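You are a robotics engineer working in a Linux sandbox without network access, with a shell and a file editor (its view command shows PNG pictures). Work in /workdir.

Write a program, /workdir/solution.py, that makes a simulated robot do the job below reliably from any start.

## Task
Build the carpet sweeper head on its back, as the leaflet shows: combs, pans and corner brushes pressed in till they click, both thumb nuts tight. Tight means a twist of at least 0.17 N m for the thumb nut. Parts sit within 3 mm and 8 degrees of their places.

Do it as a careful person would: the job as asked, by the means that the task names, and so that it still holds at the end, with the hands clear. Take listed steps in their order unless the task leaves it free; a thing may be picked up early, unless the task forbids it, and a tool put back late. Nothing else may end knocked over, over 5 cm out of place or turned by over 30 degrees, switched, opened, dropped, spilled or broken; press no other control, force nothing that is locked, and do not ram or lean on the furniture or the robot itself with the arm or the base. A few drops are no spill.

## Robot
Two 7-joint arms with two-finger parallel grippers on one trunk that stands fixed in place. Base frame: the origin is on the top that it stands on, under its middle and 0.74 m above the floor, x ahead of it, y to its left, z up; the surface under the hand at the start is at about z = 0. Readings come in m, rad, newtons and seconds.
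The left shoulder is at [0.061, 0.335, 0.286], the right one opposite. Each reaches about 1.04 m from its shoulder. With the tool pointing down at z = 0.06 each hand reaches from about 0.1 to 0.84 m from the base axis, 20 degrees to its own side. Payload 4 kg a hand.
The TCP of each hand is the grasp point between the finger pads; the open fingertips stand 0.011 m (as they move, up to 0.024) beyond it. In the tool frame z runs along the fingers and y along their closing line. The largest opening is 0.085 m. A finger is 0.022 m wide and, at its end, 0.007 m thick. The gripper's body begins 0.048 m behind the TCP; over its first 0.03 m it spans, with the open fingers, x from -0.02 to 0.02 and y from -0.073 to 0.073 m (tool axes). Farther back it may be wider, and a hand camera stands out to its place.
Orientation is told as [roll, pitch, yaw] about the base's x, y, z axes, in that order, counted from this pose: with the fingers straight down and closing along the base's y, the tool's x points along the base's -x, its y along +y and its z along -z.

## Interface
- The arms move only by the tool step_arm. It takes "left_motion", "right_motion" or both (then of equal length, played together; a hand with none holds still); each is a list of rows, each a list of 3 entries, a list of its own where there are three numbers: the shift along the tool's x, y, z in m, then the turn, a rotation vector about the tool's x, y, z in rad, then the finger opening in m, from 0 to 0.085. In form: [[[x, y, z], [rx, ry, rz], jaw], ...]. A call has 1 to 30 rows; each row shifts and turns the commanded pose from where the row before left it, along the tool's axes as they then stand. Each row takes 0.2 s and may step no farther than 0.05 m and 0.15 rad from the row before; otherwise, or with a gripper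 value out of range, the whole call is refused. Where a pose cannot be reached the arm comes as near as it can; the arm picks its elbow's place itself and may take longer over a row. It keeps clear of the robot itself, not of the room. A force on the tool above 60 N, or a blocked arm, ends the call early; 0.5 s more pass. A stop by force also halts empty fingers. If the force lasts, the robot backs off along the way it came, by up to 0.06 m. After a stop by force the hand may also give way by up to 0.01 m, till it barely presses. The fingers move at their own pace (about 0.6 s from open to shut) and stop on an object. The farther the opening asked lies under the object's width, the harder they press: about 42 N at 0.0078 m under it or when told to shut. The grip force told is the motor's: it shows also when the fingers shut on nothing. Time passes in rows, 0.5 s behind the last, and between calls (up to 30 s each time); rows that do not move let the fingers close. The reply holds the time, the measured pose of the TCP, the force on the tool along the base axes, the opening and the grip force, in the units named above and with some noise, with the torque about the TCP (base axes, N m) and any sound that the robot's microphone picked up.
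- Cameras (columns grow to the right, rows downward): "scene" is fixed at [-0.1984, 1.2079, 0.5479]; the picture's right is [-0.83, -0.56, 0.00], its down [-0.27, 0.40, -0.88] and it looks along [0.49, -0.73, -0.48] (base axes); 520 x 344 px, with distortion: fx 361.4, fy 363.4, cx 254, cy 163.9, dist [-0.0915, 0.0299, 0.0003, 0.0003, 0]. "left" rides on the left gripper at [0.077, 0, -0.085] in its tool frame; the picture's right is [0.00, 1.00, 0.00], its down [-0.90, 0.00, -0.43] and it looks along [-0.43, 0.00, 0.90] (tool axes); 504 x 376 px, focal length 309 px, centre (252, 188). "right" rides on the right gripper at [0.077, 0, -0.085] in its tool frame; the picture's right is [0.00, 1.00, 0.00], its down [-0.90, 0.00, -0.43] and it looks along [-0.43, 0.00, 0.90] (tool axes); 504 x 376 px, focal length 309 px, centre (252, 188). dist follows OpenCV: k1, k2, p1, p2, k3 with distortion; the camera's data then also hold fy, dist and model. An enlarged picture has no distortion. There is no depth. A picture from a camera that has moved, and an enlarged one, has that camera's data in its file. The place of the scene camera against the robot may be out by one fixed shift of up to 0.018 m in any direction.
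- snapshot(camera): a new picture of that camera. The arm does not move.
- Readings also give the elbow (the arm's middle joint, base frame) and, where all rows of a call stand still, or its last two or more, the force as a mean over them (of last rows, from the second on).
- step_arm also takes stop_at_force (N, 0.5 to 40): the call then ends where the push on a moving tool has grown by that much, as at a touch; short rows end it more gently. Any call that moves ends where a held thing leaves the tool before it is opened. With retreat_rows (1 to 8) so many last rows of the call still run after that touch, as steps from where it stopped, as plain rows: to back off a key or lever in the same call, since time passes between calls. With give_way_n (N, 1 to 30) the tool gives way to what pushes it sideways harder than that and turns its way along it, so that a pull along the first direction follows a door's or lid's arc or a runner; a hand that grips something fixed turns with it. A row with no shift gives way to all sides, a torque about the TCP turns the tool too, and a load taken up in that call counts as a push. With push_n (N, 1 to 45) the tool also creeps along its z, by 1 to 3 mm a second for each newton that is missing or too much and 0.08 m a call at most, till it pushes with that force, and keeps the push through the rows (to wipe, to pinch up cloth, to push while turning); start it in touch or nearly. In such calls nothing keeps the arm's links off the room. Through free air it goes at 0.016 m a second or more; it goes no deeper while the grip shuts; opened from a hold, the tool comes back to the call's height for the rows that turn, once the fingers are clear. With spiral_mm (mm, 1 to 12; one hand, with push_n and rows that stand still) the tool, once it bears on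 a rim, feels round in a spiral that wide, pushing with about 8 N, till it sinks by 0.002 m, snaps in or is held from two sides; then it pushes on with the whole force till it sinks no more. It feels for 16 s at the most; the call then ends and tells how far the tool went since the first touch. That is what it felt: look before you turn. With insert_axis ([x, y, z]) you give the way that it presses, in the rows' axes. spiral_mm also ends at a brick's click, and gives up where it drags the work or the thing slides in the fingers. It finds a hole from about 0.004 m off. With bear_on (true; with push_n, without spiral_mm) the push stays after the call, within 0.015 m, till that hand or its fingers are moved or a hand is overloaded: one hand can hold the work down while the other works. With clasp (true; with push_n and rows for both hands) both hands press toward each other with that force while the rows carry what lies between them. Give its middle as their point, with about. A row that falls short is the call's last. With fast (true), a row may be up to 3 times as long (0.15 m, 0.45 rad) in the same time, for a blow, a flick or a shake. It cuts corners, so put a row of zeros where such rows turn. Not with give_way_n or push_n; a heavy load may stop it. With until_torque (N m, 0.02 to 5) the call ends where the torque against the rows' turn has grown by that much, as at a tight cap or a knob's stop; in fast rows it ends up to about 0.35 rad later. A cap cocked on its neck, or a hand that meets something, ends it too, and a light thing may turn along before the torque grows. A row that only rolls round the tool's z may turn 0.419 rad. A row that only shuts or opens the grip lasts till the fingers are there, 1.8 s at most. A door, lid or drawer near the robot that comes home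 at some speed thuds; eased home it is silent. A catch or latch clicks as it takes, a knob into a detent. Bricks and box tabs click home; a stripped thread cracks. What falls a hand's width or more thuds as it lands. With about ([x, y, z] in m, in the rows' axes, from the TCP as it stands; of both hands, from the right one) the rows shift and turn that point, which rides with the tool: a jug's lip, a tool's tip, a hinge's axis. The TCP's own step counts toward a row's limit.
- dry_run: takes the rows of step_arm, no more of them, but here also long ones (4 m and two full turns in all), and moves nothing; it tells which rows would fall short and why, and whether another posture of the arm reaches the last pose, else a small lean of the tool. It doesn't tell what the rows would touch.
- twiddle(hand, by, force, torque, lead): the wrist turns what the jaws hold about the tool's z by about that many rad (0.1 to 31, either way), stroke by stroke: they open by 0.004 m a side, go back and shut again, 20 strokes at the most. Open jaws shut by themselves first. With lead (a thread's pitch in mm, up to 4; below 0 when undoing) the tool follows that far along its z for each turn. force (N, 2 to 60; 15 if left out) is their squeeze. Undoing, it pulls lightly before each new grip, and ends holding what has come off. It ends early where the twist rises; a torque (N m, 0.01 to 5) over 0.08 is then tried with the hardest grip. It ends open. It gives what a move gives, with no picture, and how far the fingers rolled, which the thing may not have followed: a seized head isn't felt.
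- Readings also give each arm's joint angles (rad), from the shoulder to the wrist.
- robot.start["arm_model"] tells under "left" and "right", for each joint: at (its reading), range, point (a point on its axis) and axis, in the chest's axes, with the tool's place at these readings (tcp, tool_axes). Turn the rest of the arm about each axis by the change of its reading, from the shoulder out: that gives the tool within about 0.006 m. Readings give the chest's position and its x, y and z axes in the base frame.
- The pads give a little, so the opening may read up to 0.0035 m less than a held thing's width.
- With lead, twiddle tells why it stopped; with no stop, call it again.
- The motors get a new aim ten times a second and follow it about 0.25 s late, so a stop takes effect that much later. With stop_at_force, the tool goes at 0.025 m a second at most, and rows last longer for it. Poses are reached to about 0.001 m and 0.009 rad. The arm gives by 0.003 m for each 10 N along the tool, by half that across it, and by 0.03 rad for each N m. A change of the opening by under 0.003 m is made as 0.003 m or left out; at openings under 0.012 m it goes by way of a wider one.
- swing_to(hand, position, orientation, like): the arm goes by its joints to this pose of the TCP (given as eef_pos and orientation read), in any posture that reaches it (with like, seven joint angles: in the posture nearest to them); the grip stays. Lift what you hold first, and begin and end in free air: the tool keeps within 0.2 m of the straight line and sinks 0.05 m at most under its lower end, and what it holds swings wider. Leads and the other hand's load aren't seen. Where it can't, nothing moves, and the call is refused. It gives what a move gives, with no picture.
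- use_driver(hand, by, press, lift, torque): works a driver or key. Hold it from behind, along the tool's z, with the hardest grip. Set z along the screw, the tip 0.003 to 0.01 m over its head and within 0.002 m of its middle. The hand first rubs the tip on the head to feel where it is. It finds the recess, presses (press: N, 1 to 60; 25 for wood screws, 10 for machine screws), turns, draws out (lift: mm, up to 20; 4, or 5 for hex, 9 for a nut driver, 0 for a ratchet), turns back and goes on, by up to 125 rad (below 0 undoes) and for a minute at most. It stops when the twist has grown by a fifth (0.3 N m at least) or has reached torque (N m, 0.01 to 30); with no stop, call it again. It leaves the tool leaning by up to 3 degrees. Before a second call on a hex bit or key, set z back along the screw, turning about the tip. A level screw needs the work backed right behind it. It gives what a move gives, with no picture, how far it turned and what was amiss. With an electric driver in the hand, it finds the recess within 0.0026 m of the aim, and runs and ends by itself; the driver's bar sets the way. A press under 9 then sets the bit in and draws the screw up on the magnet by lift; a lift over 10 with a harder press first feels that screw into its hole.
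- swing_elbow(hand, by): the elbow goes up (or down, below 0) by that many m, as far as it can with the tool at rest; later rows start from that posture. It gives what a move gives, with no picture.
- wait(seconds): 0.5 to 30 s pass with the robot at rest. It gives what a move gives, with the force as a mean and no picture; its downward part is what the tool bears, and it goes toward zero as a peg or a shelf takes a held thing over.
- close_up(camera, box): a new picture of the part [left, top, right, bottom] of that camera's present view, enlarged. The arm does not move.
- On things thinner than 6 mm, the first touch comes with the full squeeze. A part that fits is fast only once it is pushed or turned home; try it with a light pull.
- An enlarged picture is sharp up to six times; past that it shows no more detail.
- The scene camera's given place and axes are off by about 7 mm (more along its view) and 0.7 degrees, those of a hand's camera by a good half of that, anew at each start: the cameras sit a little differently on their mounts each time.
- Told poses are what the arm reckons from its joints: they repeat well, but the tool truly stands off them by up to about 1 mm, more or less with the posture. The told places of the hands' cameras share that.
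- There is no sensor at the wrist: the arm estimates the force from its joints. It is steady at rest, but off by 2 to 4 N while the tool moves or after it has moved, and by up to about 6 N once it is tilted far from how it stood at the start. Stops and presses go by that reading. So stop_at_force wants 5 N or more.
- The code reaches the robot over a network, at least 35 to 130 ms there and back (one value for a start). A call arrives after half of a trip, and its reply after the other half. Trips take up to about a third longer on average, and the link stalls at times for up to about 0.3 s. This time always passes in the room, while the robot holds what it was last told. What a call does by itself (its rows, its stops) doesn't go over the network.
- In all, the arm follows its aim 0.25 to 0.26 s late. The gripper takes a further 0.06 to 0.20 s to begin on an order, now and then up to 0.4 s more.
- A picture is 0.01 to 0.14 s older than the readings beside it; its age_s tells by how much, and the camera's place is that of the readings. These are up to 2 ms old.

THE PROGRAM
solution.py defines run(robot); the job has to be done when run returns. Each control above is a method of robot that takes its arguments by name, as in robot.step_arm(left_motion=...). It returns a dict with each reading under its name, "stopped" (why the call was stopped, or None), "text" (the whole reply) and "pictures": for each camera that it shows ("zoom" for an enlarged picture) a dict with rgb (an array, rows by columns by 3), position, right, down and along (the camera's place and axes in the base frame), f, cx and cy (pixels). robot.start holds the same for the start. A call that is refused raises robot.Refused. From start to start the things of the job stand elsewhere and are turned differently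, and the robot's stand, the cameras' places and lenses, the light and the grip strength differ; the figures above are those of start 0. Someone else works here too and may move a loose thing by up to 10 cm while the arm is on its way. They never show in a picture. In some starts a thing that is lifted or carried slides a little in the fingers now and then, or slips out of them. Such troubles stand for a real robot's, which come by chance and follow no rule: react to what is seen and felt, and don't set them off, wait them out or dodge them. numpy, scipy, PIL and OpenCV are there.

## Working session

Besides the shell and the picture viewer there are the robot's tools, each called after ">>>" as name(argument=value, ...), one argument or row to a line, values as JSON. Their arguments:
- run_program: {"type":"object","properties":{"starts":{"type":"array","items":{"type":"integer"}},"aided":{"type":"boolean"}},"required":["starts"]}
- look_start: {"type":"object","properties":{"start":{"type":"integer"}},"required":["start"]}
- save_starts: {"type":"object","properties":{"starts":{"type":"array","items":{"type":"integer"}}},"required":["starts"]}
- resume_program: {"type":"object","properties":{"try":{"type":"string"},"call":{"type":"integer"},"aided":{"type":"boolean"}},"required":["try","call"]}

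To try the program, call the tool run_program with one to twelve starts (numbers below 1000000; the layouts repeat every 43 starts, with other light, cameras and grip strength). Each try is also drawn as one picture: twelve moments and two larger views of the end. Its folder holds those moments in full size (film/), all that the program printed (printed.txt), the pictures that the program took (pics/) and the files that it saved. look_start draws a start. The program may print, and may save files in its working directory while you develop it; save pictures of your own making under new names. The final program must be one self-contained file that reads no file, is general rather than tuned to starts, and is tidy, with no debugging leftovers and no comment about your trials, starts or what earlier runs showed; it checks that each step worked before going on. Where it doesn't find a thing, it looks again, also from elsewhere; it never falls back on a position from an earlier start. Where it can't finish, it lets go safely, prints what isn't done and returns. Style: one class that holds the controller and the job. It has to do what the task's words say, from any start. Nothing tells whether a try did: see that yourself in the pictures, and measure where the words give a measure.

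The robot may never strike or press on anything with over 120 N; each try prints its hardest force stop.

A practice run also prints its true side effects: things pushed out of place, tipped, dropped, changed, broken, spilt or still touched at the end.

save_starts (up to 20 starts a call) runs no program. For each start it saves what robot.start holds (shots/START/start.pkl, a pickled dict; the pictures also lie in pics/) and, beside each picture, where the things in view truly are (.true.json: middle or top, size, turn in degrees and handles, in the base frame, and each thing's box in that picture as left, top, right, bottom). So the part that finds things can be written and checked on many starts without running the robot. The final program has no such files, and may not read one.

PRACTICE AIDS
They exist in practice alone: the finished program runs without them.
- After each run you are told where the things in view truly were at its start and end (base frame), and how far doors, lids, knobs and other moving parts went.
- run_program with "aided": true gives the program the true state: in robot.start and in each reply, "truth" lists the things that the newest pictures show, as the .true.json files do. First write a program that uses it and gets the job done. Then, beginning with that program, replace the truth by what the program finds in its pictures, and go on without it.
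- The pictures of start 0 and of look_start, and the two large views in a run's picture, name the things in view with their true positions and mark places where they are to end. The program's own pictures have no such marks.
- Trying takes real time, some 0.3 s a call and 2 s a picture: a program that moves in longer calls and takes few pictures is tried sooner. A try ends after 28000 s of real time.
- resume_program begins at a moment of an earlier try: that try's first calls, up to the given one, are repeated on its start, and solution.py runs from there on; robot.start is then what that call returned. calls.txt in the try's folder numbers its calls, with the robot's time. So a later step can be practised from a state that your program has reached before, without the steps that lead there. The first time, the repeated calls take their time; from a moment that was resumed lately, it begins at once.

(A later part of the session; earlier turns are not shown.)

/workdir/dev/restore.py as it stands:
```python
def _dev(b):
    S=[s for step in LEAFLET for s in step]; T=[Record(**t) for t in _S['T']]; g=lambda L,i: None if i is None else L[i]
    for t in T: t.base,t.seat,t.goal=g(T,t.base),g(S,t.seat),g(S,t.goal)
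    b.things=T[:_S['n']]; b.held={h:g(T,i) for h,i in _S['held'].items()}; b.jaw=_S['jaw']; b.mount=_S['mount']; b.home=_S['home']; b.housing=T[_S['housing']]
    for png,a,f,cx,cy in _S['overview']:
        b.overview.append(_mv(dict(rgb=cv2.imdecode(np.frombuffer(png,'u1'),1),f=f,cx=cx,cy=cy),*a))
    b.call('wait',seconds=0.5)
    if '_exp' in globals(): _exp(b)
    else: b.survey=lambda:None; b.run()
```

```bash
cd /workdir; sed -n 1,360p src/6_builder.py
```

```text
class Trouble(Exception):
    """A step went wrong and may be tried again."""


class Refusal(Trouble):
    """The robot refused a call."""


class SweeperBuilder:
    """Drives both arms, keeps track of the things on the table, and does the job."""

    def __init__(self, robot):
        self.robot, self.state, self.sounds = robot, robot.start, ""
        self.jaw = dict.fromkeys(HANDS, OPEN)
        self.mount = dict.fromkeys(HANDS, NOMINAL_MOUNT)
        self.held = dict.fromkeys(HANDS)
        self.things, self.overview, self.shunned = [new_thing("robot", np.eye(4))], [], []
        self.housing = self.home = None

    # ------------------------------------------------------------ moving

    def ask(self, control, **arguments):
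        try:
            reply = getattr(self.robot, control)(**arguments)
        except self.robot.Refused as refusal:
            raise Refusal(f"{control} was refused: {refusal}") from None
        self.sounds += str(reply.get("heard", ""))
        return reply

    def call(self, control, **arguments):
        """Use a control that gives readings, and notice a part that has left the fingers. Gives why it stopped."""
        self.state = self.ask(control, **arguments)
        for hand, part in self.held.items():
            if part and self.jaw[hand] == 0 and self.opening(hand) < 0.4 * part.width:
                self.give_up_hold(hand, self.tool(hand) @ part.tool_part)
                self.lose(part, f"slipped out of the {hand} hand")
        return self.state["stopped"] or ("out of reach" if "out of reach" in self.state["text"] else None)

    def tool(self, hand):
        turn = Rotation.from_euler("xyz", self.state[f"{hand}_orientation"]).as_rotvec()
        return pose(self.state[f"{hand}_eef_pos"], turn) @ READING_ZERO

    def opening(self, hand):
        return self.state[f"{hand}_opening"]

    def force(self, hand):
        return np.array(self.state.get(f"{hand}_mean force", self.state[f"{hand}_ft_force"]))

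    def rows(self, hand, poses, pace=1.0):
        """Rows that lead the tool from where it stands through these poses."""
        rows, last = [], self.tool(hand)
        for goal in poses:
            step = inv(last) @ goal
            way, turn = step[:3, 3], turn_of(step)
            count = int(max(norm(way) / 0.049, norm(turn) / 0.147) / pace) + 1
            rows += [[(way @ pose(turn=turn * k / count)[:3, :3] / count).tolist(), (turn / count).tolist(), self.jaw[hand]]
                     for k in range(count)]
            last = goal
        return rows

    def move(self, hand, *poses, pace=1.0, rest=0, **options):
        """Go through the poses in straight lines, then rest some rows. Gives the reason if the move was stopped."""
        rows = self.rows(hand, poses, pace) + [[[0, 0, 0], [0, 0, 0], self.jaw[hand]]] * rest
        for k in range(0, len(rows), 30):
            stopped = self.call("step_arm", **{f"{hand}_motion": rows[k:k + 30]}, **options)
            if stopped:
                return stopped
        return None

    def go(self, hand, *poses, **options):
        """A move through free air."""
        if self.move(hand, *poses, **options):
            raise Trouble(f"the {hand} hand was stopped on its way")

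    def settle(self, hand, goal, within=0.0005):
        """Correct the small rest of a move until the tool reads as standing at the goal."""
        for gain in (1, 0.7, 0.7, 0.5, 0.5, 0.5):
            miss = inv(self.tool(hand)) @ goal
            if max(norm(miss[:2, 3]), abs(miss[2, 3]) / 3, 0.08 * norm(turn_of(miss))) < within:
                return
            self.go(hand, self.tool(hand) @ pose(gain * miss[:3, 3], gain * turn_of(miss)), pace=0.3, rest=1)
        if norm((inv(goal) @ self.tool(hand))[:3, 3]) > 0.003:
            raise Trouble(f"the {hand} hand fell short")

    def feel(self, hand, goal, pace=0.1):
        """Move gently towards the goal. Tells whether the hand met something."""
        return self.move(hand, goal, pace=pace, stop_at_force=8) is not None

    def bear(self, hand, push, unloaded):
        """Shift the arm's aim so that it bears straight down with that force; unloaded is its reading in the air."""
        self.move(hand, pose((self.force(hand) - unloaded - (0, 0, push)) * GIVE) @ self.tool(hand), rest=3)

    def touch_down(self, hand, depth):
        """Lower the held part until it bears lightly, by that depth at most. Gives the force read before."""
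        self.move(hand, rest=3)
        unloaded = self.force(hand)
        if self.feel(hand, shift(z=-depth) @ self.tool(hand), pace=0.04):
            self.bear(hand, 3, unloaded)
        return unloaded

    def set_jaw(self, hand, opening):
        self.jaw[hand] = float(min(opening, OPEN))
        self.move(hand, rest=2)

    def back_off(self, hand, way=0.045, pace=0.25):
        """Draw the hand back along its fingers."""
        self.move(hand, reachable(hand, self.tool(hand) @ shift(z=-way), 0), pace=pace, rest=1)

    def swept(self, hand):
        """Points on the hand and on what it holds, in the tool's frame."""
        part = self.held[hand]
        shape = gripper(round((part.width if part else self.jaw[hand]) / MM))
        return np.vstack([shape.fingers[::7], shape.links[::3], shape.body]
                         + ([apply(part.tool_part, SKINS[part.kind][::5])] if part else []))

    def aloft(self, hand, tool):
        """That tool pose, raised until the hand and its load are at carrying height."""
        return reachable(hand, shift(z=max(0, CARRY_HEIGHT - apply(tool, self.swept(hand))[:, 2].min())) @ tool)

    def room(self, hand, tool):
        """How far the hand and its load would be from the nearest thing."""
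        return clearance(apply(tool, self.swept(hand)), self.placed()).min()

    def clear_path(self, hand, goal):
        """The shortest way to the goal, at carrying height or over it, that clears the things and suits the arm; or None."""
        start, unfit = self.aloft(hand, self.tool(hand)), []
        needed = min(0.015, self.room(hand, start) - 0.002, self.room(hand, goal) - 0.002)
        for detour in DETOURS:
            if len(unfit) < 6 and all(norm(np.subtract(detour, other)) > 0.09 for other in unfit):
                path = [start] + [self.aloft(hand, tool) for tool in route(hand, start, goal, *detour)][:-1]
                if all(self.room(hand, tool) > needed for tool in path[::3] + path[1::3] + path[2::3]):
                    if self.in_reach(hand, path + [goal]):
                        return path + [goal]
                    unfit.append(detour)
        return None

    def travel(self, hand, goal):
        """Go to a pose through free air. If the arm has wound itself up, unfold it and begin again."""
        if not self.held[hand]:
            self.jaw[hand] = OPEN
        for wound in (False, True):
            if wound:
                self.unfold(hand)
            path = self.clear_path(hand, goal)
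            if path and not self.move(hand, *path, rest=1):
                return
            if path and self.state["stopped"]:
                raise Trouble(f"the {hand} hand was stopped on its way")
        raise Trouble(f"the {hand} hand has no clear way")

    def in_reach(self, hand, path):
        some = path[:-1:1 + len(path) // 20] + path[-1:]
        return "fall short" not in self.ask("dry_run", **{f"{hand}_motion": self.rows(hand, some, pace=20)})["text"]

    def parked(self, hand):
        return gap(self.tool(hand), lookout(hand, BEARINGS[0])) < 0.03

    def park(self, hand):
        """Take a hand out of the other's way, high on its own side."""
        if not self.parked(hand):
            self.travel(hand, lookout(hand, BEARINGS[0]))

    def unfold(self, hand):
        """Raise a hand and swing its arm from any posture to a lookout on its own side, elbow up."""
        self.move(hand, shift(-0.03, 0, max(0, 0.38 - self.tool(hand)[2, 3])) @ self.tool(hand))
        here = SIDE[hand] * to_polar(hand, self.tool(hand))[1]
        for bearing in sorted(BEARINGS, key=lambda bearing: abs(bearing - here - 0.8) if self.housing else -bearing):
            goal = lookout(hand, bearing)
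            orientation = Rotation.from_matrix((goal @ inv(READING_ZERO))[:3, :3]).as_euler("xyz")
            with suppress(Refusal):
                return self.call("swing_to", hand=hand, position=goal[:3, 3].tolist(), orientation=orientation.tolist(),
                                 like=[-SIDE[hand] * bearing, 0.1, 0, 1.6, 0, 1.0, 0])
        raise Trouble(f"the {hand} arm can't be unfolded")

    def withdraw(self):
        """After trouble, draw the empty hands back from whatever they touch, and lift a held part clear."""
        for hand in sorted(HANDS, key=lambda hand: self.held[hand] is not None):
            if self.held[hand]:
                self.go(hand, self.aloft(hand, self.tool(hand)), pace=0.25)
            elif not self.parked(hand):
                if self.jaw[hand] == 0:
                    self.set_jaw(hand, max(NARROWEST, self.opening(hand) + 0.006))
                self.move(hand, reachable(hand, self.tool(hand) @ shift(z=-0.045), 0), pace=0.25, stop_at_force=20)

    # ------------------------------------------------------------ what is where

    def add(self, thing):
        self.things.append(thing)
        return thing

    def placed(self, but=None):
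        """The things whose places are known."""
        return [thing for thing in self.things if thing is not but and not (thing.lost or thing.base and thing.base.lost)]

    def loose(self, kind):
        return [thing for thing in self.things if thing.kind == kind and not thing.seat]

    def vacant(self, seats):
        return [seat for seat in seats if not any(thing.seat is seat for thing in self.things)]

    def relocate(self, thing, frame):
        """Note a thing's new place; what it bears goes along."""
        for rider in self.things:
            if rider.base is thing:
                rider.frame = frame @ inv(thing.frame) @ rider.frame
        thing.frame = frame

    def lose(self, thing, how="is not in its place"):
        thing.lost, thing.base, thing.seat = True, None, None
        thing.mistaken.append(thing.frame)
        raise Trouble(f"the {thing.kind} {how}")

    # ------------------------------------------------------------ seeing

    def look(self, hand):
        picture = self.ask("snapshot", camera=hand)["pictures"][hand]
        return make_view(picture, self.tool(hand), self.mount[hand], self.opening(hand))

    def look_from(self, hand, tool):
        self.park(OTHER[hand])
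        self.travel(hand, tool)
        return self.look(hand)

    def look_at(self, point, distance, earlier=()):
        """A picture of a point from about that distance, and from another side than these views."""
        options = [(cost + 0.5 * self.parked(hand), hand, tool) for hand in HANDS
                   for cost, tool in vantages(hand, point, distance, self.placed(), earlier)]
        for _, hand, tool in sorted(options, key=lambda option: option[0]):
            if self.room(hand, tool) > 0.03:
                return self.look_from(hand, tool)
        raise Trouble("there is no place to look from")

    def blockers(self, view, thing):
        """What may hide a thing in a picture."""
        found = bulks(other for other in self.placed(thing) if gap(other.frame, thing.frame) < 0.25)
        for hand, part in self.held.items():
            if part and part is not thing:
                found.append((BULKS[part.kind], self.tool(hand) @ part.tool_part))
            if not self.parked(hand) and gap(self.tool(hand), view.tool) > 0:
                found.append((gripper(round(self.opening(hand) / MM)).shape, self.tool(hand)))
        return found

    def calibrate(self, hand, views):
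        """Find how the camera sits on the hand from where the open fingers show in its pictures."""
        fingers = Record(**vars(views[0]))
        fingers.image, fingers.camera = np.mean([view.image for view in views], axis=0), NOMINAL_MOUNT
        fingers.hand = OPEN_PADS, shift(z=-1)
        error, _ = align(OPEN_PADS, np.eye(4), [fingers], [0.004] * 3 + [0.007] * 3, NOMINAL_MOUNT)
        self.mount[hand] = inv(error) @ NOMINAL_MOUNT
        for view in views:
            view.camera = view.tool @ self.mount[hand]

    def survey(self):
        """Look over the whole table and find the kit. What isn't seen counts as lost, to be searched for."""
        self.things, self.overview = self.things[:1], []
        for hand in sorted(HANDS, key=lambda hand: -SIDE[hand] * self.tool(hand)[1, 3]):
            self.unfold(hand)
            self.park(hand)
        for hand in HANDS:
            views = [self.look_from(hand, lookout(hand, bearing)) for bearing in BEARINGS]
            self.calibrate(hand, views)
            self.overview += views
        self.housing, = self.take_stock("housing", 1, shift(x=0.4), 1.2)
        if self.housing.lost:
            self.find_again(self.housing)
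        self.home = self.housing.frame
        leaflet = self.add(new_thing("leaflet", find_leaflet(self.overview, self.home)))
        self.add(new_thing("wall", shift(x=leaflet.frame[0, 3])))
        for kind, count in STOCK.items():
            for thing in self.take_stock(kind, count, self.home, 0.5 if count == 1 else 0.75):
                for part, frame in contents(kind, thing.frame):
                    self.add(new_thing(part, frame, base=thing))
        spread = [thing.frame[1, 3] for thing in self.things if thing.kind in SHAPES]
        self.add(new_thing("fence", shift(y=max(spread) + 0.22)))
        self.add(new_thing("fence", shift(y=min(spread) - 0.22) @ spin(z=PI)))

    def take_stock(self, kind, count, near, within):
        found = sightings(kind, self.overview, TILTS[kind] if kind == "comb" else [0], self.placed(), near, within)
        if kind == "rack":
            found.sort(key=lambda rack: -rack.quality - min(
                likeness(*wheel, self.overview) for wheel in contents(kind, rack.frame)))
        things = [new_thing(kind, sighting.frame) for sighting in found[:count]]
        things += [new_thing(kind, near, lost=True) for _ in range(count - len(things))]
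        return [self.add(thing) for thing in things]

    def sweep(self, point):
        """Pictures for a search: one round that point, then of the whole table from the nearest lookouts on."""
        yield self.look_at(point, 0.42)
        posts = [(hand, lookout(hand, bearing, radius)) for radius in (0.43, 0.66) for hand in HANDS for bearing in BEARINGS]
        for hand, tool in sorted(posts, key=lambda post: gap(post[1] @ NOMINAL_MOUNT, pose(point))):
            with suppress(Trouble):
                if self.room(hand, tool) > 0.02:
                    yield self.look_from(hand, tool)

    def find_again(self, thing):
        """Search for a lost thing, asking less of a match the longer it takes."""
        def merit(sighting):
            misses = sum(gap(sighting.frame, frame) < 0.01 for frame in thing.mistaken)
            return sighting.quality - 0.3 * gap(sighting.frame, thing.frame) - 0.07 * misses

        kind, found, examined = thing.kind, [], []
        for count, view in enumerate(self.sweep(thing.frame[:3, 3])):
            if kind in BASES:
                for sighting in sightings(kind, [view], [0], self.placed(), thing.frame, 1.0):
                    found.append(new_thing(kind, min(sighting.frame @ HALF_TURNS, key=lambda at: norm(turn_of(inv(at) @ thing.frame)))))
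                    found[-1].quality = sighting.quality
            else:
                fresh = [stray for stray in strays(kind, view, self.placed())
                         if merit(stray) > 0.3 and all(gap(stray.frame, frame) > 0.025 for frame in examined)]
                for stray in sorted(fresh, key=merit, reverse=True)[:2]:
                    if max(map(merit, found), default=0) < 0.6:
                        examined.append(stray.frame)
                        found.append(self.examine(kind, stray.frame[:3, 3]))
            best = max(found, key=merit, default=None)
            if best and merit(best) > 0.52 - 0.015 * count:
                thing.lost, thing.base, thing.seat, thing.propped = False, best.base, best.seat, best.propped
                return self.relocate(thing, best.frame)
        raise Trouble(f"the {kind} was not found")

    def examine(self, kind, point):
        """Look closely at a point from three sides, and tell how a part of that kind would lie there."""
        views, niches = [], []
        for _ in range(3):
            views.append(self.look_at(point, 0.25, views))
        for base in self.placed():
            if base.kind in BASES and clearance(point[None], [base], table=False)[0] < 0.05:
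                view = max(views, key=lambda view: shown_share(view, apply(base.frame, SHAPES[base.kind].filling)))
                frame, share = measure(base.kind, base.frame, view, 1, self.blockers(view, base))
                self.relocate(base, frame if share > 0.5 else base.frame)
                niches += [new_thing(kind, frame, base) for part, frame in contents(base.kind, base.frame) if part == kind]
        niches += [new_thing(kind, self.housing.frame @ seat.place, self.housing, seat)
                   if kind in LAID_IN else new_thing(kind, self.housing.frame @ seat.place @ shift(z=0.003), propped=True)
                   for step in LEAFLET for seat in self.vacant(step) if seat.kind == kind]
        return identify(kind, views, point, self.placed(), niches)

    def track(self, view, thing):
        """Measure anew a thing that rests on the table, on a base that has just been measured, or anyhow."""
        blockers = self.blockers(view, thing)
        if thing.base:
            frame, quality = fit_edges(thing.kind, thing.frame, [view], ON_BASE, blockers, thing.frame)
        elif thing.propped:
            frame, quality = fit_edges(thing.kind, thing.frame, [view], np.multiply(PROPPED, (1, 1, 0.15, 0.6, 0.6, 0.6)), blockers)
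        else:
            rest = levelled(thing.kind, thing.frame)
            frame, quality = measure(thing.kind, rest, view, 1, blockers)
            wider, better = measure(thing.kind, rest, view, 4, blockers)
            if better > quality + 0.05:
                frame, quality = wider, better
        if quality < (0.3 if thing.kind == "brush" or thing.propped else 0.5):
            self.lose(thing)
        self.relocate(thing, frame if thing.base or thing.propped else levelled(thing.kind, frame))
        thing.mistaken = []

    def check_hold(self, hand, view):
        """See by its tracing whether the held part has slid in the fingers, and note where it now lies."""
        part = self.held[hand]
        expected, about = view.tool @ part.tool_part, plumb(view.tool)
        frame, share = align(part.tracing, expected, [view], SLID, about)
        if share < 0.7:
            askew, better = align(part.tracing, expected, [view], ASKEW, about)
```

```bash
cd /workdir; sed -n 361,720p src/6_builder.py
```

```text
            if better > share + 0.08:
                frame, share = askew, better
        if share < 0.35:
            part.regrip = True
            raise Trouble(f"the {part.kind} is not seen as it was gripped")
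        part.tool_part = inv(view.tool) @ frame

    # ------------------------------------------------------------ handling parts

    def plan(self, part, seat):
        """How to take a part: so that it can go straight to its seat, or else in the easiest way."""
        kind, others, place = part.kind, self.placed(part), self.housing.frame @ seat.place
        plans = [best_grip(kind, [part.frame, place], others, self.shunned, ways=SEATING[kind])]
        for hand in HANDS if plans[0].cost > 8 else ():
            plans.append(best_grip(kind, [part.frame], others, self.shunned, [hand]))
            plans[-1].cost += 8 + min(5, best_grip(kind, [place], others, self.shunned, [OTHER[hand]], SEATING[kind]).cost)
        return min(plans, key=lambda plan: plan.cost)

    def fetch(self, seats):
        """Pick up the part that is easiest to bring to one of these seats."""
        parts = self.loose(seats[0].kind)
        parts = [part for part in parts if part.propped] or parts
        plans = [[self.plan(part, seat) for seat in seats] for part in parts]
        costs = np.array([[min(plan.cost, 99) for plan in row] for row in plans])
        i, j = min(zip(*linear_sum_assignment(costs)), key=lambda pair: costs[pair])
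        if plans[i][j].cost == np.inf:
            self.lose(parts[i], "is out of reach")
        hand, parts[i].goal = plans[i][j].hand, seats[j]
        self.take(parts[i], plans[i][j])
        self.go(hand, shift(z=0.03) @ self.tool(hand), pace=0.2)

    def take(self, part, plan):
        """Come in on a resting part, looking at it twice on the way, and grip it."""
        hand, grip = plan.hand, plan.grip
        part_tool = inv(part.frame) @ plan.frames[0] @ grip.tool

        def locate(view):
            for thing in filter(None, (part.base, part)):
                self.track(view, thing)
            return part.frame @ part_tool

        self.shunned.append(part.frame @ part_tool)
        tool = locate(self.look_from(hand, reachable(hand, part.frame @ part_tool @ shift(z=-0.115))))
        if (crowding(tool, grip.width, grip.slack, self.placed(part), LEEWAY) == np.inf
                or not self.in_reach(hand, [tool @ shift(z=-0.04), tool])):
            raise Trouble(f"the {part.kind} can't be gripped that way")
        self.stand_off(hand, grip, tool)
        tool = locate(self.look(hand))
        tumbled = part.propped or part.frame[2, 2] < 0.9
        self.grip(hand, part, grip, tool)
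        part.regrip = tumbled
        self.shunned.pop()

    def stand_off(self, hand, grip, tool):
        self.jaw[hand] = max(NARROWEST, grip.width + 2 * grip.slack)
        self.go(hand, tool @ shift(z=-0.04), pace=0.6, rest=2)

    def grip(self, hand, part, grip, tool):
        """Move in from the stand-off, shut the fingers on the part and measure how it lies between them."""
        self.settle(hand, tool @ shift(z=-0.04), 0.0008)
        if self.feel(hand, tool):
            raise Trouble(f"the fingers met something at the {part.kind}")
        self.settle(hand, tool)
        self.set_jaw(hand, 0)
        if abs(self.opening(hand) - grip.width) > min(0.004, 0.6 * grip.width):
            raise Trouble(f"the fingers did not shut on the {part.kind}")
        view = self.look(hand)
        miss = inv(view.tool) @ tool
        expected = view.tool @ pose(miss[:3, 3] * (1, 0, 1), turn_of(miss) * (0, 1, 0)) @ inv(tool) @ part.frame
        blockers = self.blockers(view, part)
        frame, share = fit_edges(part.kind, expected, [view], TUMBLED if part.propped else GRIPPED, blockers, plumb(view.tool))
        if share < 0.25:
            raise Trouble(f"the {part.kind} is not seen between the fingers")
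        self.things, self.held[hand] = [thing for thing in self.things if thing is not part], part
        part.tool_part, part.width, part.slack = inv(view.tool) @ frame, grip.width, grip.slack
        part.tracing, part.base = trace(BULKS[part.kind], frame, view, blockers), None
        part.regrip = part.propped = False

    def present_grip(self, hand):
        part = self.held[hand]
        return Record(tool=inv(part.tool_part), width=part.width, slack=part.slack)

    def give_up_hold(self, hand, frame):
        part, self.held[hand] = self.held[hand], None
        self.relocate(self.add(part), frame)

    def let_go(self, hand, frame):
        """Open the fingers a little and draw them back from the part, which rests at that pose."""
        part = self.held[hand]
        self.give_up_hold(hand, frame)
        self.set_jaw(hand, max(NARROWEST, part.width + 2 * part.slack))
        self.back_off(hand)

    def deliver(self, hand):
        """Take the held part to its seat or, if this grip can't, a stage nearer."""
        part, grip, things = self.held[hand], self.present_grip(hand), self.placed()
        place = self.housing.frame @ part.goal.place
        self.park(OTHER[hand])
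        if not part.regrip:
            if part.kind == "nut":
                frame, sweep = screwing_arc(hand, place, grip, things)
            else:
                frame, sweep = best_hold(hand, part.kind, place, grip, things, self.shunned, LEEWAY)[1], 0
            if frame is not None:
                return self.insert(hand, frame, sweep)
        spot = find_relay(hand, part.kind, grip, resting(part.kind), place, things, self.overview)
        meeting = self.plan_meeting(hand, place) if spot is None else None
        if meeting:
            return self.hand_over(hand, meeting)
        if spot is None and part.kind in HALFWAY:
            spot = find_relay(hand, part.kind, grip, HALFWAY[part.kind], place, things, self.overview)
        if spot is None:
            part.regrip = False
            raise Trouble(f"there is no way to bring the {part.kind} to its seat")
        return self.set_down(hand, spot)

    def set_down(self, hand, frame):
        part = self.held[hand]
        goal = frame @ inv(part.tool_part)
        self.travel(hand, self.aloft(hand, goal))
        if not self.feel(hand, shift(z=0.01) @ goal):
            self.settle(hand, shift(z=0.01) @ goal, 0.001)
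            self.touch_down(hand, 0.014)
        self.let_go(hand, laid_flat(part.kind, frame))

    def plan_meeting(self, giver, place):
        """Where the other hand can take the held part in the air, by a grip that can seat it or stand it upright."""
        kind, given = self.held[giver].kind, self.present_grip(giver)
        ranked = sorted(SEATING[kind], key=lambda grip: grip.cost + min(
            best_hold(OTHER[giver], kind, place, grip, self.placed())[0], 23 + 3 * grip.tool[2, 2]))
        return next(filter(None, (find_meeting(giver, given, kind, grip, self.placed(), self.shunned) for grip in ranked[:12])), None)

    def hand_over(self, giver, meeting):
        taker, part, given, grip = OTHER[giver], self.held[giver], self.present_grip(giver), meeting.grip
        self.shunned.append(meeting.taker)
        self.travel(giver, meeting.giver)
        self.travel(taker, meeting.taker @ shift(z=-0.11))
        view = self.look(taker)
        part.frame = self.tool(giver) @ part.tool_part
        part.frame, share = fit_edges(part.kind, part.frame, [view], PASSED, self.blockers(view, part), self.tool(giver))
        if share < 0.45:
            raise Trouble(f"the {taker} hand does not see the {part.kind}")
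        tool = part.frame @ given.tool @ inv(meeting.giver) @ meeting.taker
        self.stand_off(taker, grip, tool)
        self.grip(taker, part, grip, tool)
        self.held[giver] = None
        self.shunned.pop()
        self.set_jaw(giver, max(NARROWEST, given.width + 2 * given.slack))
        self.back_off(giver)
        self.back_off(giver, 0.06, pace=1)

    def drag(self, plan):
        """Slide the housing over the table, and look where it has come to stand."""
        hand, housing = plan.hand, self.housing
        self.take(housing, plan)
        try:
            self.go(hand, plan.goal @ inv(upright(housing.frame)) @ self.tool(hand), pace=0.05, rest=2, stop_at_force=25)
        finally:
            if self.held[hand]:
                self.let_go(hand, upright(self.tool(hand) @ housing.tool_part))
        self.track(self.look_at(housing.frame[:3, 3], 0.4), housing)

    def make_room(self, seats):
        """Drag the housing a little if that brings these seats within better reach. Tells whether it did."""
        plan = find_room(self.housing, self.home, seats, self.placed(self.housing), self.shunned)
        if plan:
            self.drag(plan)
        return plan is not None

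    def bring_home(self):
        """Drag the housing back if the work has taken it far from where it stood."""
        if self.housing.lost:
            self.find_again(self.housing)
        for _ in range(3):
            miss = inv(self.home) @ self.housing.frame
            if norm(miss[:2, 3]) < 0.035 and norm(turn_of(miss)) < 0.35:
                return
            plans = (drag_plan(self.housing, self.home @ pose(rest * miss[:3, 3], rest * turn_of(miss)),
                               self.placed(self.housing), self.shunned) for rest in (0, 0.3, 0.6))
            plan = next(filter(None, plans), None)
            if plan:
                self.drag(plan)
        raise Trouble("the housing is not back in its place")

    # ------------------------------------------------------------ seating parts

    def overlook(self, hand, tool):
        """A free pose a little over that one from which the camera sees the most of the housing."""
        points = apply(self.housing.frame, SHAPES["housing"].points[::8])
        poses = [shift(x, y, z) @ tool for x, y, z in product((0, -0.04, 0.04), (0, -0.04, 0.04), (0.07, 0.04))]
        poses.sort(key=lambda over: gap(over, tool) + 0.01 * strain(hand, over) - in_sight(over, points))
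        return next((over for over in poses if strain(hand, over) < np.inf and self.room(hand, over) > 0.012), tool)

    def take_aim(self, hand, entry):
        """Find the housing from above, come down to the entry pose, and measure part and housing in one picture."""
        self.travel(hand, self.overlook(hand, self.aloft(hand, entry())))
        view = self.look(hand)
        self.check_hold(hand, view)
        self.track(view, self.housing)
        self.go(hand, self.aloft(hand, entry()), entry(), pace=0.4, rest=1)
        self.settle(hand, entry(), 0.001)
        view = self.look(hand)
        self.check_hold(hand, view)
        frame, share = fit_edges("housing", self.housing.frame, [view], STAYED, self.blockers(view, self.housing))
        if share < 0.35:
            raise Trouble("the housing is not where it just was")
        self.relocate(self.housing, frame)

    def insert(self, hand, frame, sweep):
        """Put the held part into its seat, where it is to have that pose. If it catches, try a little to each side."""
        part, place = self.held[hand], inv(self.housing.frame) @ frame
        entry = ENTRIES[part.kind][0]

        def goal(height=0.0):
            return self.housing.frame @ shift(z=height) @ place @ inv(part.tool_part)

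        self.shunned.append(goal())
        self.sounds = ""
        for probe in PROBES:
            self.take_aim(hand, lambda: goal(entry))
            if not self.in_reach(hand, [goal()]):
                raise Trouble(f"the {hand} hand does not reach the seat of the {part.kind}")
            if self.lower(hand, pose(plumb(goal())[:3, :2] @ probe) @ goal(), sweep):
                break
        else:
            part.regrip = True
            raise Trouble(f"the {part.kind} does not go into its seat")
        self.shunned.pop()
        if part.kind == "nut":
            self.tighten(hand)
        part.base, part.seat = self.housing, part.goal
        self.let_go(hand, self.housing.frame @ part.seat.place)
        if part.kind in LAID_IN:
            self.confirm(hand, part)

    def lower(self, hand, seated, sweep):
        """Lower the held part towards the tool pose at which it is seated. Tells whether it went in."""
        kind = self.held[hand].kind

        def height():
            return self.tool(hand)[2, 3] - seated[2, 3]

        for k, stage in enumerate(ENTRIES[kind]):
            if k and self.feel(hand, shift(z=stage) @ seated):
                return False
            self.settle(hand, shift(z=stage) @ seated)
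        unloaded = self.touch_down(hand, height() + 0.005)
        if kind in LAID_IN:
            return abs(height()) < 0.0023
        if kind == "nut":
            return 0 < height() < 0.0105 and self.start_thread(hand, sweep, seated[2, 3] + 0.0072)
        return (height() < 0.0065 and self.press(hand, unloaded)) or self.clicked()

    def clicked(self):
        return "snap" in self.sounds or "click" in self.sounds

    def press(self, hand, unloaded):
        """Press harder and harder until the part clicks home. Tells whether it did."""
        for push in PUSHES:
            clicked = self.clicked()
            self.bear(hand, push, unloaded)
            if clicked:
                break
        self.bear(hand, 2, unloaded)
        return self.clicked()

    def start_thread(self, hand, sweep, highest):
        """Turn the nut under a light push without letting go. If it stays too high, turn it back and say so."""
        tool_part = self.held[hand].tool_part
        sweep = min(sweep, self.state[f"{hand}_joint angles"][6] + WRIST_ROOM)
        arc = [self.tool(hand) @ tool_part @ spin(z=-angle) @ inv(tool_part) for angle in np.arange(0, max(sweep, 0.3), 0.14)]
        self.go(hand, *arc[1:], rest=2, push_n=4)
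        if self.tool(hand)[2, 3] < highest:
            return True
        self.go(hand, *arc[::-1], rest=1)
        return False

    def tighten(self, hand):
        """Run the nut down until it bears the torque."""
        nut = self.held[hand]
        self.jaw[hand] = nut.width + 2 * nut.slack
        for _ in range(5):
            self.call("twiddle", hand=hand, by=31, force=15, torque=TIGHT, lead=PITCH_MM)
            if "torque asked" in self.state["text"]:
                return
            if "nothing" in self.state["text"]:
                break
        self.let_go(hand, self.housing.frame @ nut.goal.place)
        self.lose(nut, "did not come tight")

    def confirm(self, hand, part):
        """Look whether a part that was only laid in lies in its seat."""
        self.jaw[hand] = OPEN
        self.back_off(hand, 0.06, pace=1)
        view = self.look(hand)
        self.track(view, self.housing)
        frame, share = fit_edges(part.kind, part.frame, [view], ON_BASE, self.blockers(view, part), part.frame)
        miss = inv(part.frame) @ frame
        if share < 0.3 or norm(miss[:3, 3]) > 0.003 or norm(turn_of(miss)) > 0.12:
            self.lose(part, "does not lie in its seat")

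    # ------------------------------------------------------------ the job

    def fill_a_seat(self, step):
        """Work on until one more seat of this step is filled."""
        seats = self.vacant(step)
        for _ in range(12):
            if len(self.vacant(step)) < max(len(seats), 1) or not seats:
                return
            needed = [self.housing] + [part.base or part for part in self.loose(seats[0].kind)]
            lost = [thing for thing in needed if thing.lost]
            holding = [hand for hand in HANDS if self.held[hand]]
            if lost:
                self.find_again(lost[0])
            elif holding:
                self.deliver(holding[0])
            elif any(part.propped for part in self.loose(seats[0].kind)) or not self.make_room(seats):
                self.fetch(seats)
        raise Trouble(f"the {seats[0].kind} gets no nearer to its seat")

    def put_down(self, hand):
        """Put down what a hand may still hold."""
        if self.held[hand]:
            self.feel(hand, shift(z=-self.tool(hand)[2, 3]) @ self.tool(hand))
            self.let_go(hand, self.tool(hand) @ self.held[hand].tool_part)

    def persist(self, tries, action, *arguments):
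        """Do something, and after each trouble withdraw and begin again. Tells whether it got done."""
        for count in range(tries):
            try:
                if count:
                    self.withdraw()
                action(*arguments)
                return True
            except Trouble as trouble:
                print(f"Trouble: {trouble}.")
        return False

    def run(self):
        going = self.persist(3, self.survey)
        for step in LEAFLET:
            while going and self.vacant(step):
                going = self.persist(7, self.fill_a_seat, step)
        for hand in HANDS:
            self.persist(5, self.put_down, hand)
        if self.home is not None:
            self.persist(3, self.bring_home)
        for hand in HANDS:
            self.persist(5, self.park, hand)
        undone = [f"{len(self.vacant(step))} x {step[0].kind}" for step in LEAFLET if self.vacant(step)]
        print(f"Not done: {', '.join(undone)}." if undone else "The sweeper head is built.")


def run(robot):
    SweeperBuilder(robot).run()
```

```bash
cd /workdir; cat dev/t_exam.py; cat dev/hook.py; cat dev/build.py; cat dev/ed.py; cat dev/trs.py; cat dev/tr.sh
```

```text
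# t_exam.py kind RUNNO|run:view ... [-v] : identify() on the stored examine views against the truth
exec(open('/workdir/dev/lib.py').read())
import re
NAME={'comb':'brush comb','pan':'dust pan','guard':'wheel guard','nut':'thumb nut','brush':'corner brush','wheel':'sweeper wheel','roller':'brush roller'}
kind=sys.argv[1]; cases=[]; ims=[]
for a in sys.argv[2:]:
    if a=='-v': continue
    for d in sorted(glob.glob(f'/workdir/runs/{a.split(":")[0]}'+('' if ':' in a else '_*'))):
        seen=[]
        for l in open(d+'/log.txt'):
            if f'EXAM {kind} ' in l:
                i=int(l.split()[4]); p=np.array(re.findall(r'\[(.*?)\]',l)[0].split(),float)*MM
                if (':' in a and i==int(a.split(':')[1])) or (':' not in a and all(norm(p-q)>.015 for q in seen)): cases.append((os.path.basename(d),i,p)); seen.append(p)
for run,i,p in cases[:40]:
    S=state(run,i+2); T=[t for t in S.things if not (t.lost or t.base and t.base.lost)]; V=[load(run,i+k) for k in range(3)]
    N=[new_thing(kind,f,b) for b in T if b.kind in BASES for k,f in contents(b.kind,b.frame) if k==kind]+[new_thing(kind,S.housing.frame@s.place,S.housing,s) if kind in LAID_IN else new_thing(kind,S.housing.frame@s.place@shift(z=.003),propped=True) for st in LEAFLET for s in st if s.kind==kind and not any(t.seat is s for t in T)]
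    t0=time.time(); o=identify(kind,V,p,T,N); mid=apply(o.frame,(BULKS[kind].low+BULKS[kind].high)/2)
    tr=min([t for v in V for t in v.meta['truth'] or [] if t['name']==NAME[kind]],key=lambda t:norm(t['centre']-mid),default=None)
    print(run[4:],i,f'q{o.quality:.2f}','prop' if o.propped else o.base.kind if o.base else 'table','ax',f"{o.frame[2,0 if kind in('wheel','roller') else 2]:.2f}",tr and (np.round((mid-tr['centre'])*1e3).astype(int).tolist(),tr['centre'][2]),f'{time.time()-t0:.0f}s',flush=True)
    for v in V:
        im=canvas(v,3); m=cv2.resize(np.uint8(evidence(kind,v,T).mask==1),None,fx=3,fy=3); im[cv2.morphologyEx(m,cv2.MORPH_GRADIENT,np.ones((2,2)))>0]=(255,0,255)
        draw(im,v,SHAPES[kind],o.frame,k=3,blockers=[v.hand]+bulks(T)); c=project(v,p)*3; h=3*(SHAPES[kind].radius*1.1+.015)*v.f/norm(v.camera[:3,3]-p); s=124/h
        ims.append(cv2.warpAffine(cv2.dilate(im,np.ones((2,2))) if s<.7 else im,np.array([[s,0,124-s*c[0]],[0,s,124-s*c[1]]]),(248,248)))
if '-v' in sys.argv: mont(ims,6)


# ================= dev hook
import sys as _sys, pickle as _pk, time as _tm, traceback as _tb, io as _io
_log = open('log.txt', 'w'); _out = _sys.stdout; _print = print; _N = [0, 0]; _B = [None]
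np.set_printoptions(precision=2, suppress=True, linewidth=220)
def _l(*a): _print(*a, file=_log, flush=True)
def print(*a, **k): _l('#', *a)
def _who():
    f = _sys._getframe(2); n = []
    while f and f.f_code.co_name not in ('run', '_run'): n.append(f.f_code.co_name); f = f.f_back
    return '/'.join([x for x in n[::-1] if x not in ('call', 'move', 'go', 'ask', 'persist', 'fill_a_seat', 'fetch', 'deliver', 'look', 'look_from', 'fit_edges', 'measure', '<genexpr>')][-3:])
class _Robot:
    def __init__(s, r): s._r = r; s.start = r.start; s.Refused = r.Refused
    def __getattr__(s, name):
        def f(**k):
            t0 = _tm.time(); r = getattr(s._r, name)(**k); _N[0] += 1
            if 'time' in r and 'left_eef_pos' in r:
                h = k.get('hand') or ('left' if 'left_motion' in k else 'right')
                extra = [x for x in r['text'].split('\n') if not x.startswith(('left', 'right', 'chest', 'time', 'truth')) and x]
                known = ('eef_pos', 'orientation', 'ft_force', 'mean force', 'torque', 'opening', 'grip_force', 'joint angles', 'elbow', "z of")
                extra += [x for x in r['text'].split('\n') if x.startswith(('left', 'right')) and not x.split(':')[0].endswith(known)]
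                _l(f"c{_N[0]} t{r['time']:.0f} {h[0]} {_who()} n{len(k.get(h + '_motion', []))}", np.round(np.array(r[h + '_eef_pos']) * 1e3, 1), 'F', r.get(h + '_mean force', r[h + '_ft_force']),
                   f"o{r[h + '_opening'] * 1e3:.1f} g{r[h + '_grip_force']:.0f}", ' | '.join(extra)[:330])
            elif name == 'dry_run' and 'fall short' in r['text']: _l(f'c{_N[0]} dry', _who(), r['text'][:260])
            s.truth = r.get('truth')
            return r
        return f
def _state(b):
    S = [s for step in LEAFLET for s in step]; T = b.things + [x for x in b.held.values() if x]; ix = lambda L, x: None if x is None else [i for i, y in enumerate(L) if y is x][0]
    if b.housing is None or not any(t is b.housing for t in T): return None
    return dict(T=[dict(vars(t), base=ix(T, t.base), seat=ix(S, t.seat), goal=ix(S, getattr(t, 'goal', None))) for t in T], n=len(b.things), held={h: ix(T, x) for h, x in b.held.items()},
                jaw=dict(b.jaw), mount=dict(b.mount), home=b.home, housing=ix(T, b.housing))
_lower = SweeperBuilder.lower
def _lw(b, hand, seated, sweep):
    r = _lower(b, hand, seated, sweep); print('   lower', b.held[hand].kind, r, np.round((b.tool(hand) - seated)[:3, 3] * 1e3, 1)); return r
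SweeperBuilder.lower = _lw
_mv = make_view
def make_view(picture, *a):
    v = _mv(picture, *a); v.rgb = picture['rgb']; _N[1] += 1; v.id = _N[1]; v.fits = []; b = _B[0]; _flush()
    v.meta = dict(who=_who(), call=_N[0], args=a, f=picture['f'], cx=picture['cx'], cy=picture['cy'], truth=getattr(b.robot, 'truth', None),
                  things=[(t.kind, t.frame.copy()) for t in b.things], held={h: x and dict(kind=x.kind, tool_part=x.tool_part, width=x.width) for h, x in b.held.items()},
                  state=_state(b))
    _B[1:] = [v]; _l(f'c{_N[0]} view {v.id}', v.meta['who']); return v
def _flush():
    for v in _B[1:]:
        cv2.imwrite(f'v{v.id:03}.png', v.rgb[:, :, ::-1]); _pk.dump((v.meta, v.fits), open(f'v{v.id:03}.pkl', 'wb'))
_al = align
def align(shape, frame, views, spread, about=None, blockers=(), mask=None):
    f, q = _al(shape, frame, views, spread, about, blockers, mask); w = _who(); view = views[0]
    if not any(x in w for x in ('fit_blob', 'sightings', 'refined', 'strays')):
        kind = ([k for k, s in SHAPES.items() if s is shape] + ['?'])[0]; A = pose(frame[:3, 3]) if about is None else about; d = inv(A) @ f @ inv(frame) @ A
        _l(f"   fit {kind}{'' if mask is None or kind == 'brush' else ' mask'} q{q:.2f}", np.round(d[:3, 3] * 1e3, 1), np.round(np.degrees(turn_of(d)), 1))
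        if (mask is None or kind == 'brush') and kind != '?': view.fits.append((kind, f, q, edge_model(shape, f, view, f, [view.hand, *blockers], False)[0].astype(np.float32)))
    return f, q
def run(robot):
    b = _B[0] = SweeperBuilder(_Robot(robot)); t0 = _tm.time()
    try:
        if '_dev' in globals(): _dev(b)
        else: b.run()
    except Exception: _l(_tb.format_exc()); _print(_tb.format_exc()[-400:])
    _flush(); _l('END', round(_tm.time() - t0), 'cpu', round(_tm.process_time()))
    _print(''.join([x for x in open('log.txt') if x.startswith('#') and not x.startswith('#   ')][-6:])[-420:], 'real', round(_tm.time() - t0))
import glob,sys
s=''.join(open(f).read().rstrip('\n')+'\n\n\n' for f in sorted(glob.glob('/workdir/src/[0-9]*.py'))).rstrip('\n')+'\n'
if 'final' not in sys.argv:
    s+=open('/workdir/dev/hook.py').read()
    for f in sys.argv[1:]: s+='\n'+open(f).read()
compile(s,'solution.py','exec'); open('/workdir/solution.py','w').write(s); print(len(s.splitlines()),'lines')
def sub(f,*pairs):
    import glob
    f=glob.glob(f'/workdir/src/{f}_*.py')[0] if isinstance(f,int) else f
    s=open(f).read()
    for a,b in zip(pairs[::2],pairs[1::2]):
        if isinstance(a,tuple):
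            i=s.index(a[0]); j=s.index(a[1],i) if a[1] else len(s); s=s[:i]+b+s[j:]
        else:
            assert a in s,a; s=s.replace(a,b)
    open(f,'w').write(s)
import sys,re,glob
# trs.py RUNNO [starts] : compact story of each start
for d in sorted(glob.glob(f'/workdir/runs/{sys.argv[1]}_start*')):
    if len(sys.argv)>2 and d.split('start')[1] not in sys.argv[2:]: continue
    print('==',d.split('/')[-1]); o='';v=c=0; last=None; n=0
    for l in open(d+'/log.txt'):
        m=re.match(r'c(\d+)( view (\d+))?',l)
        if m: c=m[1]; v=m[3] or v; continue
        l=l.strip()
        if l.startswith('# INJ'): print(o[:420]) if o else 0; w=l.split(); o=f'{w[2]} {w[3]} v{v}:'; last=None
        elif 'was dropped' in l: pass
        elif l.startswith(('# FOUND','# NOTFOUND')):
            m=re.match(r'# (\w+) \w+ (\S+) (\w+) zrow \[(.*?)\] (.*)',l); e=re.findall(r'-?[\d.]+',m[5])
            s=f" {'F' if m[1]=='FOUND' else 'NOTF'}[{m[2]} {m[3]} {float(m[4].split()[2]):.2f}"+(f" e{max(abs(float(x)) for x in e[:3]):.0f} z{float(e[3])*1e3:.0f} t{e[4]}]" if e else ' ?]')
            if n<2: o+=s
        elif l.startswith('# Trouble') or l.startswith(('# GIVEUP','Traceback','# Not done')):
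            s=l[2:].replace('Trouble: ','').replace('the ','').rstrip('.')
            n=n+1 if s==last else 0; last=s
            o+=f' | v{v} {s}' if not n else '+'
        elif l.startswith('#    lower'): w=l.split(); o+=' ok' if w[3]=='True' else f' miss{l.split()[-1].rstrip("]")}'; n=0
    print(o[:420])
#!/bin/bash
# tr.sh RUNNO [maxlines] : troubles of each start, repeats folded
for d in runs/$1_start*; do echo "== ${d#runs/}"; awk '/^c[0-9]/{c=$1} /view [0-9]/{v=$3} /^# (Trouble|DROP|Not done|INJ|FOUND|NOTFOUND|GIVEUP)|Traceback/{s=$0; sub(/^# (Trouble: )?/,"",s); if(s==last){n++}else{if(n)print "     x" n+1; n=0; print c,"v" v,s}; last=s} END{if(n)print "     x" n+1}' $d/log.txt | head -${2:-12} | cut -c1-170; done
```

```bash
cd /workdir; cat dev/x_drop.py; cat dev/lib.py; cat dev/resume.py; cat dev/brief.py; df -h /workdir | tail -1; du -sh runs
```

```text
# dev: drop parts on purpose to practise the recovery (aided run)
_NAME={'comb':'brush comb','pan':'dust pan','guard':'wheel guard','nut':'thumb nut','brush':'corner brush','wheel':'sweeper wheel','roller':'brush roller','housing':'sweeper housing','rack':'rack','cradle':'cradle'}
_TR=[]; _RATE=globals().get('_RATE',1.0)
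_look=SweeperBuilder.look
def _lk(b,hand):
    v=_look(b,hand); _TR.append(b.robot.truth or []); return v
SweeperBuilder.look=_lk
def _mid(t): return apply(t.frame,(BULKS[t.kind].low+BULKS[t.kind].high)/2)
def _true(b,thing,since):
    known=[_mid(t) for t in b.placed(thing) if t.kind==thing.kind]
    c=[t for L in _TR[since:] for t in L if t['name']==_NAME[thing.kind] and all(norm(np.array(t['centre'])-k)>.012 for k in known)]
    return min(c,key=lambda t:norm(np.array(t['centre'])-_mid(thing)),default=None)
_ex=SweeperBuilder.examine
def _exa(b,kind,point):
    o=_ex(b,kind,point); print('   EXAM',kind,'views',_N[1]-2,np.round(point*1e3),'->',np.round(_mid(o)*1e3),f'q{o.quality:.2f}'); return o
SweeperBuilder.examine=_exa
_fa=SweeperBuilder.find_again
def _find(b,thing):
    n=len(_TR); v0=_N[1]+1; ok=False
    try: _fa(b,thing); ok=True
    finally:
        t=_true(b,thing,n)
        print('FOUND' if ok else 'NOTFOUND',thing.kind,f'v{v0}-{_N[1]}','prop' if thing.propped else thing.base.kind if thing.base else 'table','zrow',np.round(thing.frame[2,:3],2),
              t and (np.round((_mid(thing)-t['centre'])*1e3).tolist(),t['centre'][2],t.get('tilt')))
        if t and norm(_mid(thing)-t['centre'])>.015 and thing.kind not in BASES:
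            V=[]
            for _ in range(3): V.append(b.look_at(np.array(t['centre']),.25,V))
            print('   TRUTHVIEWS',_N[1]-2)
SweeperBuilder.find_again=_find
_dl=SweeperBuilder.deliver
def _deliver(b,hand):
    part=b.held[hand]
    if not getattr(part,'dropped',0):
        part.dropped=1
        if b.rng.random()<_RATE:
            b.park(OTHER[hand]); u=b.rng.random(); tool=b.tool(hand)
            fr=best_hold(hand,part.kind,b.housing.frame@part.goal.place,b.present_grip(hand),b.placed())[1]
            path=None if fr is None or u<.35 else b.clear_path(hand,b.aloft(hand,shift(z=.07)@fr@inv(part.tool_part)))
            if path is None:
                top=b.aloft(hand,tool); rows=b.rows(hand,[shift(z=b.rng.random()*(top[2,3]-tool[2,3]))@tool]); k=len(rows)-1; mode='lift'
            else:
                rows=b.rows(hand,path); k=int(b.rng.uniform(0 if u<.8 else .7,1)*len(rows)); rows=rows[:k+2]; mode=f'way{k}/{len(path)}'
            b.jaw[hand]=min(OPEN,max(.016,part.width+.012))
            for r in rows[k:]: r[2]=b.jaw[hand]
            rows+=[[[0,0,0],[0,0,0],b.jaw[hand]]]*3; b.held[hand]=None
            for i in range(0,len(rows),30): b.call('step_arm',**{f'{hand}_motion':rows[i:i+30]})
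            b.held[hand]=part; b.give_up_hold(hand,b.tool(hand)@part.tool_part); print('INJ',part.kind,mode,np.round(part.frame[:3,3]*1e3)); b.lose(part,'was dropped')
    return _dl(b,hand)
SweeperBuilder.deliver=_deliver
def _dev(b):
    b.rng=np.random.default_rng(int(abs(b.state['left_eef_pos'][0])*1e5)+globals().get('_SEED',0))
    if not b.persist(3,b.survey): return
    for step in LEAFLET:
        while b.vacant(step):
            if not b.persist(5,b.fill_a_seat,step):
                print('GIVEUP',step[0].kind)
                part=[x for x in b.held.values() if x]
                for hand in HANDS: b.persist(3,b.put_down,hand)
                part=(part or sorted(b.loose(step[0].kind),key=lambda p:(not p.lost,not p.propped,not getattr(p,'dropped',0))))[0]
                part.seat=b.vacant(step)[0]; b.persist(2,b.withdraw)
                if b.housing.lost or step[0].kind=='guard': return
    b.survey=lambda:None; b.run()
import glob,pickle,time,sys,os
for _f in sorted(glob.glob('/workdir/src/[0-9]*.py')): exec(compile(open(_f).read(),_f,'exec')) if _f[13]<'6' else None
np.set_printoptions(precision=2,suppress=True,linewidth=200)
def oldview(f,mount=NOMINAL_MOUNT):
    p,tr=pickle.load(open(f,'rb')); T=np.eye(4); T[:3,3],T[:3,:3]=p['tool']
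    v=make_view(p,T,mount,0.085); v.truth=tr; v.rgb=p['rgb']; return v
def draw(im,view,shape,T,col=(0,255,255),k=1,blockers=None):
    px=edge_model(shape,T,view,T,[view.hand] if blockers is None else blockers,False)[0]
    for q in np.round((px+.5)*k-.5).astype(int): im[q[1],q[0]]=col
def canvas(view,k=1): return cv2.resize(np.ascontiguousarray(view.rgb[:,:,::-1]),None,fx=k,fy=k,interpolation=cv2.INTER_CUBIC)
def mont(ims,cols,out='/workdir/v/a.png'):
    ims=list(ims)
    while len(ims)%cols: ims.append(ims[0]*0)
    cv2.imwrite(out,np.vstack([np.hstack(ims[i:i+cols]) for i in range(0,len(ims),cols)]))
def calview(s,h,i):
    v=oldview(f'/workdir/runs/007_start{s}/s_{h}{i}.pkl'); T0=v.tool; v.camera=NOMINAL_MOUNT
    T,q=align(OPEN_PADS,np.eye(4),v,[.004]*3+[.007]*3,about=NOMINAL_MOUNT,blockers=[]); v.camera=T0@inv(T)@NOMINAL_MOUNT; return v
def rundir(s): return sorted(glob.glob(f'/workdir/runs/*_start{s}'))[-1] if '_' not in str(s) else f'/workdir/runs/{s}'
def load(s,i):
    d=rundir(s); m,fits=pickle.load(open(f'{d}/v{i:03}.pkl','rb')); rgb=cv2.imread(f'{d}/v{i:03}.png')[:,:,::-1]
    v=make_view(dict(rgb=rgb,f=m['f'],cx=m['cx'],cy=m['cy']),*m['args']); v.rgb=rgb; v.meta=m; v.fits=fits
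    v.things=[Record(kind=k,frame=f) for k,f in m['things']]; v.held={h:x and Record(**x) for h,x in m['held'].items()}; return v
def state(s,i):
    """things, held, housing, overview, views of a run at view i"""
    v=load(s,i); st=v.meta['state']; S=[x for step in LEAFLET for x in step]; T=[Record(**t) for t in st['T']]; g=lambda L,i: None if i is None else L[i]
    for t in T: t.base,t.seat,t.goal=g(T,t.base),g(S,t.seat),g(S,t.goal)
    ov=[load(s,k) for k in range(1,9)]
    for k,o in enumerate(ov): o.camera=o.tool@st['mount']['left' if k<4 else 'right']
    return Record(view=v,things=T[:st['n']],held={h:g(T,i) for h,i in st['held'].items()},housing=T[st['housing']],home=st['home'],overview=ov,mount=st['mount'])
"""resume.py RUN VIEW [script.py] : build solution.py that restores the builder's state of that view and runs _exp(b) (or goes on with the job)."""
import sys,pickle,base64,subprocess,glob,cv2
sys.path.insert(0,'/workdir/dev'); from lib import rundir
d=rundir(sys.argv[1]); i=int(sys.argv[2]); L=lambda k:pickle.load(open(f'{d}/v{k:03}.pkl','rb'))[0]
m=L(i); st=m['state']; st['overview']=[]
for k in range(1,9):
    o=L(k); st['overview'].append((cv2.imencode('.jpg',cv2.imread(f'{d}/v{k:03}.png')[:,:,::-1],[1,90])[1].tobytes(),(o['args'][0],st['mount']['left' if k<5 else 'right'],o['args'][2]),o['f'],o['cx'],o['cy']))
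open('/tmp/_res.py','w').write(f"import base64\n_S=_pk.loads(base64.b64decode({base64.b64encode(pickle.dumps(st))!r}))\n"+open('/workdir/dev/restore.py').read()+(open(sys.argv[3]).read() if len(sys.argv)>3 else ''))
subprocess.run(['python3','/workdir/dev/build.py','/tmp/_res.py']); print('try',d,'call',m['call'])
import sys,re,glob
d=sorted(glob.glob(f'/workdir/runs/*_start{sys.argv[1]}'))[-1] if '_' not in sys.argv[1] else '/workdir/runs/'+sys.argv[1]
a=int(sys.argv[2]) if len(sys.argv)>2 else 0; b=int(sys.argv[3]) if len(sys.argv)>3 else 10**6; c=0
for l in open(d+'/log.txt'):
    m=re.match(r'c(\d+)',l); c=int(m[1]) if m else c
    if not a<=c<=b: continue
    l=l.rstrip().replace("the force on the tool changed by as much as was asked; the commanded pose now lies on the row's line, as far along as the tool got","TOUCH").replace('stopped in row','row').replace(' (left hand)','').replace(' (right hand)','').replace('; the commanded pose is now the measured one','')
    l=re.sub(r' +',' ',l)
    if len(sys.argv)>4 and not re.search(sys.argv[4],l): continue
    print(l[:400] if m or l[:1]=='#' else f'  {l[:200]}')
/dev/vda        252G  5.4G   76G   7% /
3.8G	runs
```

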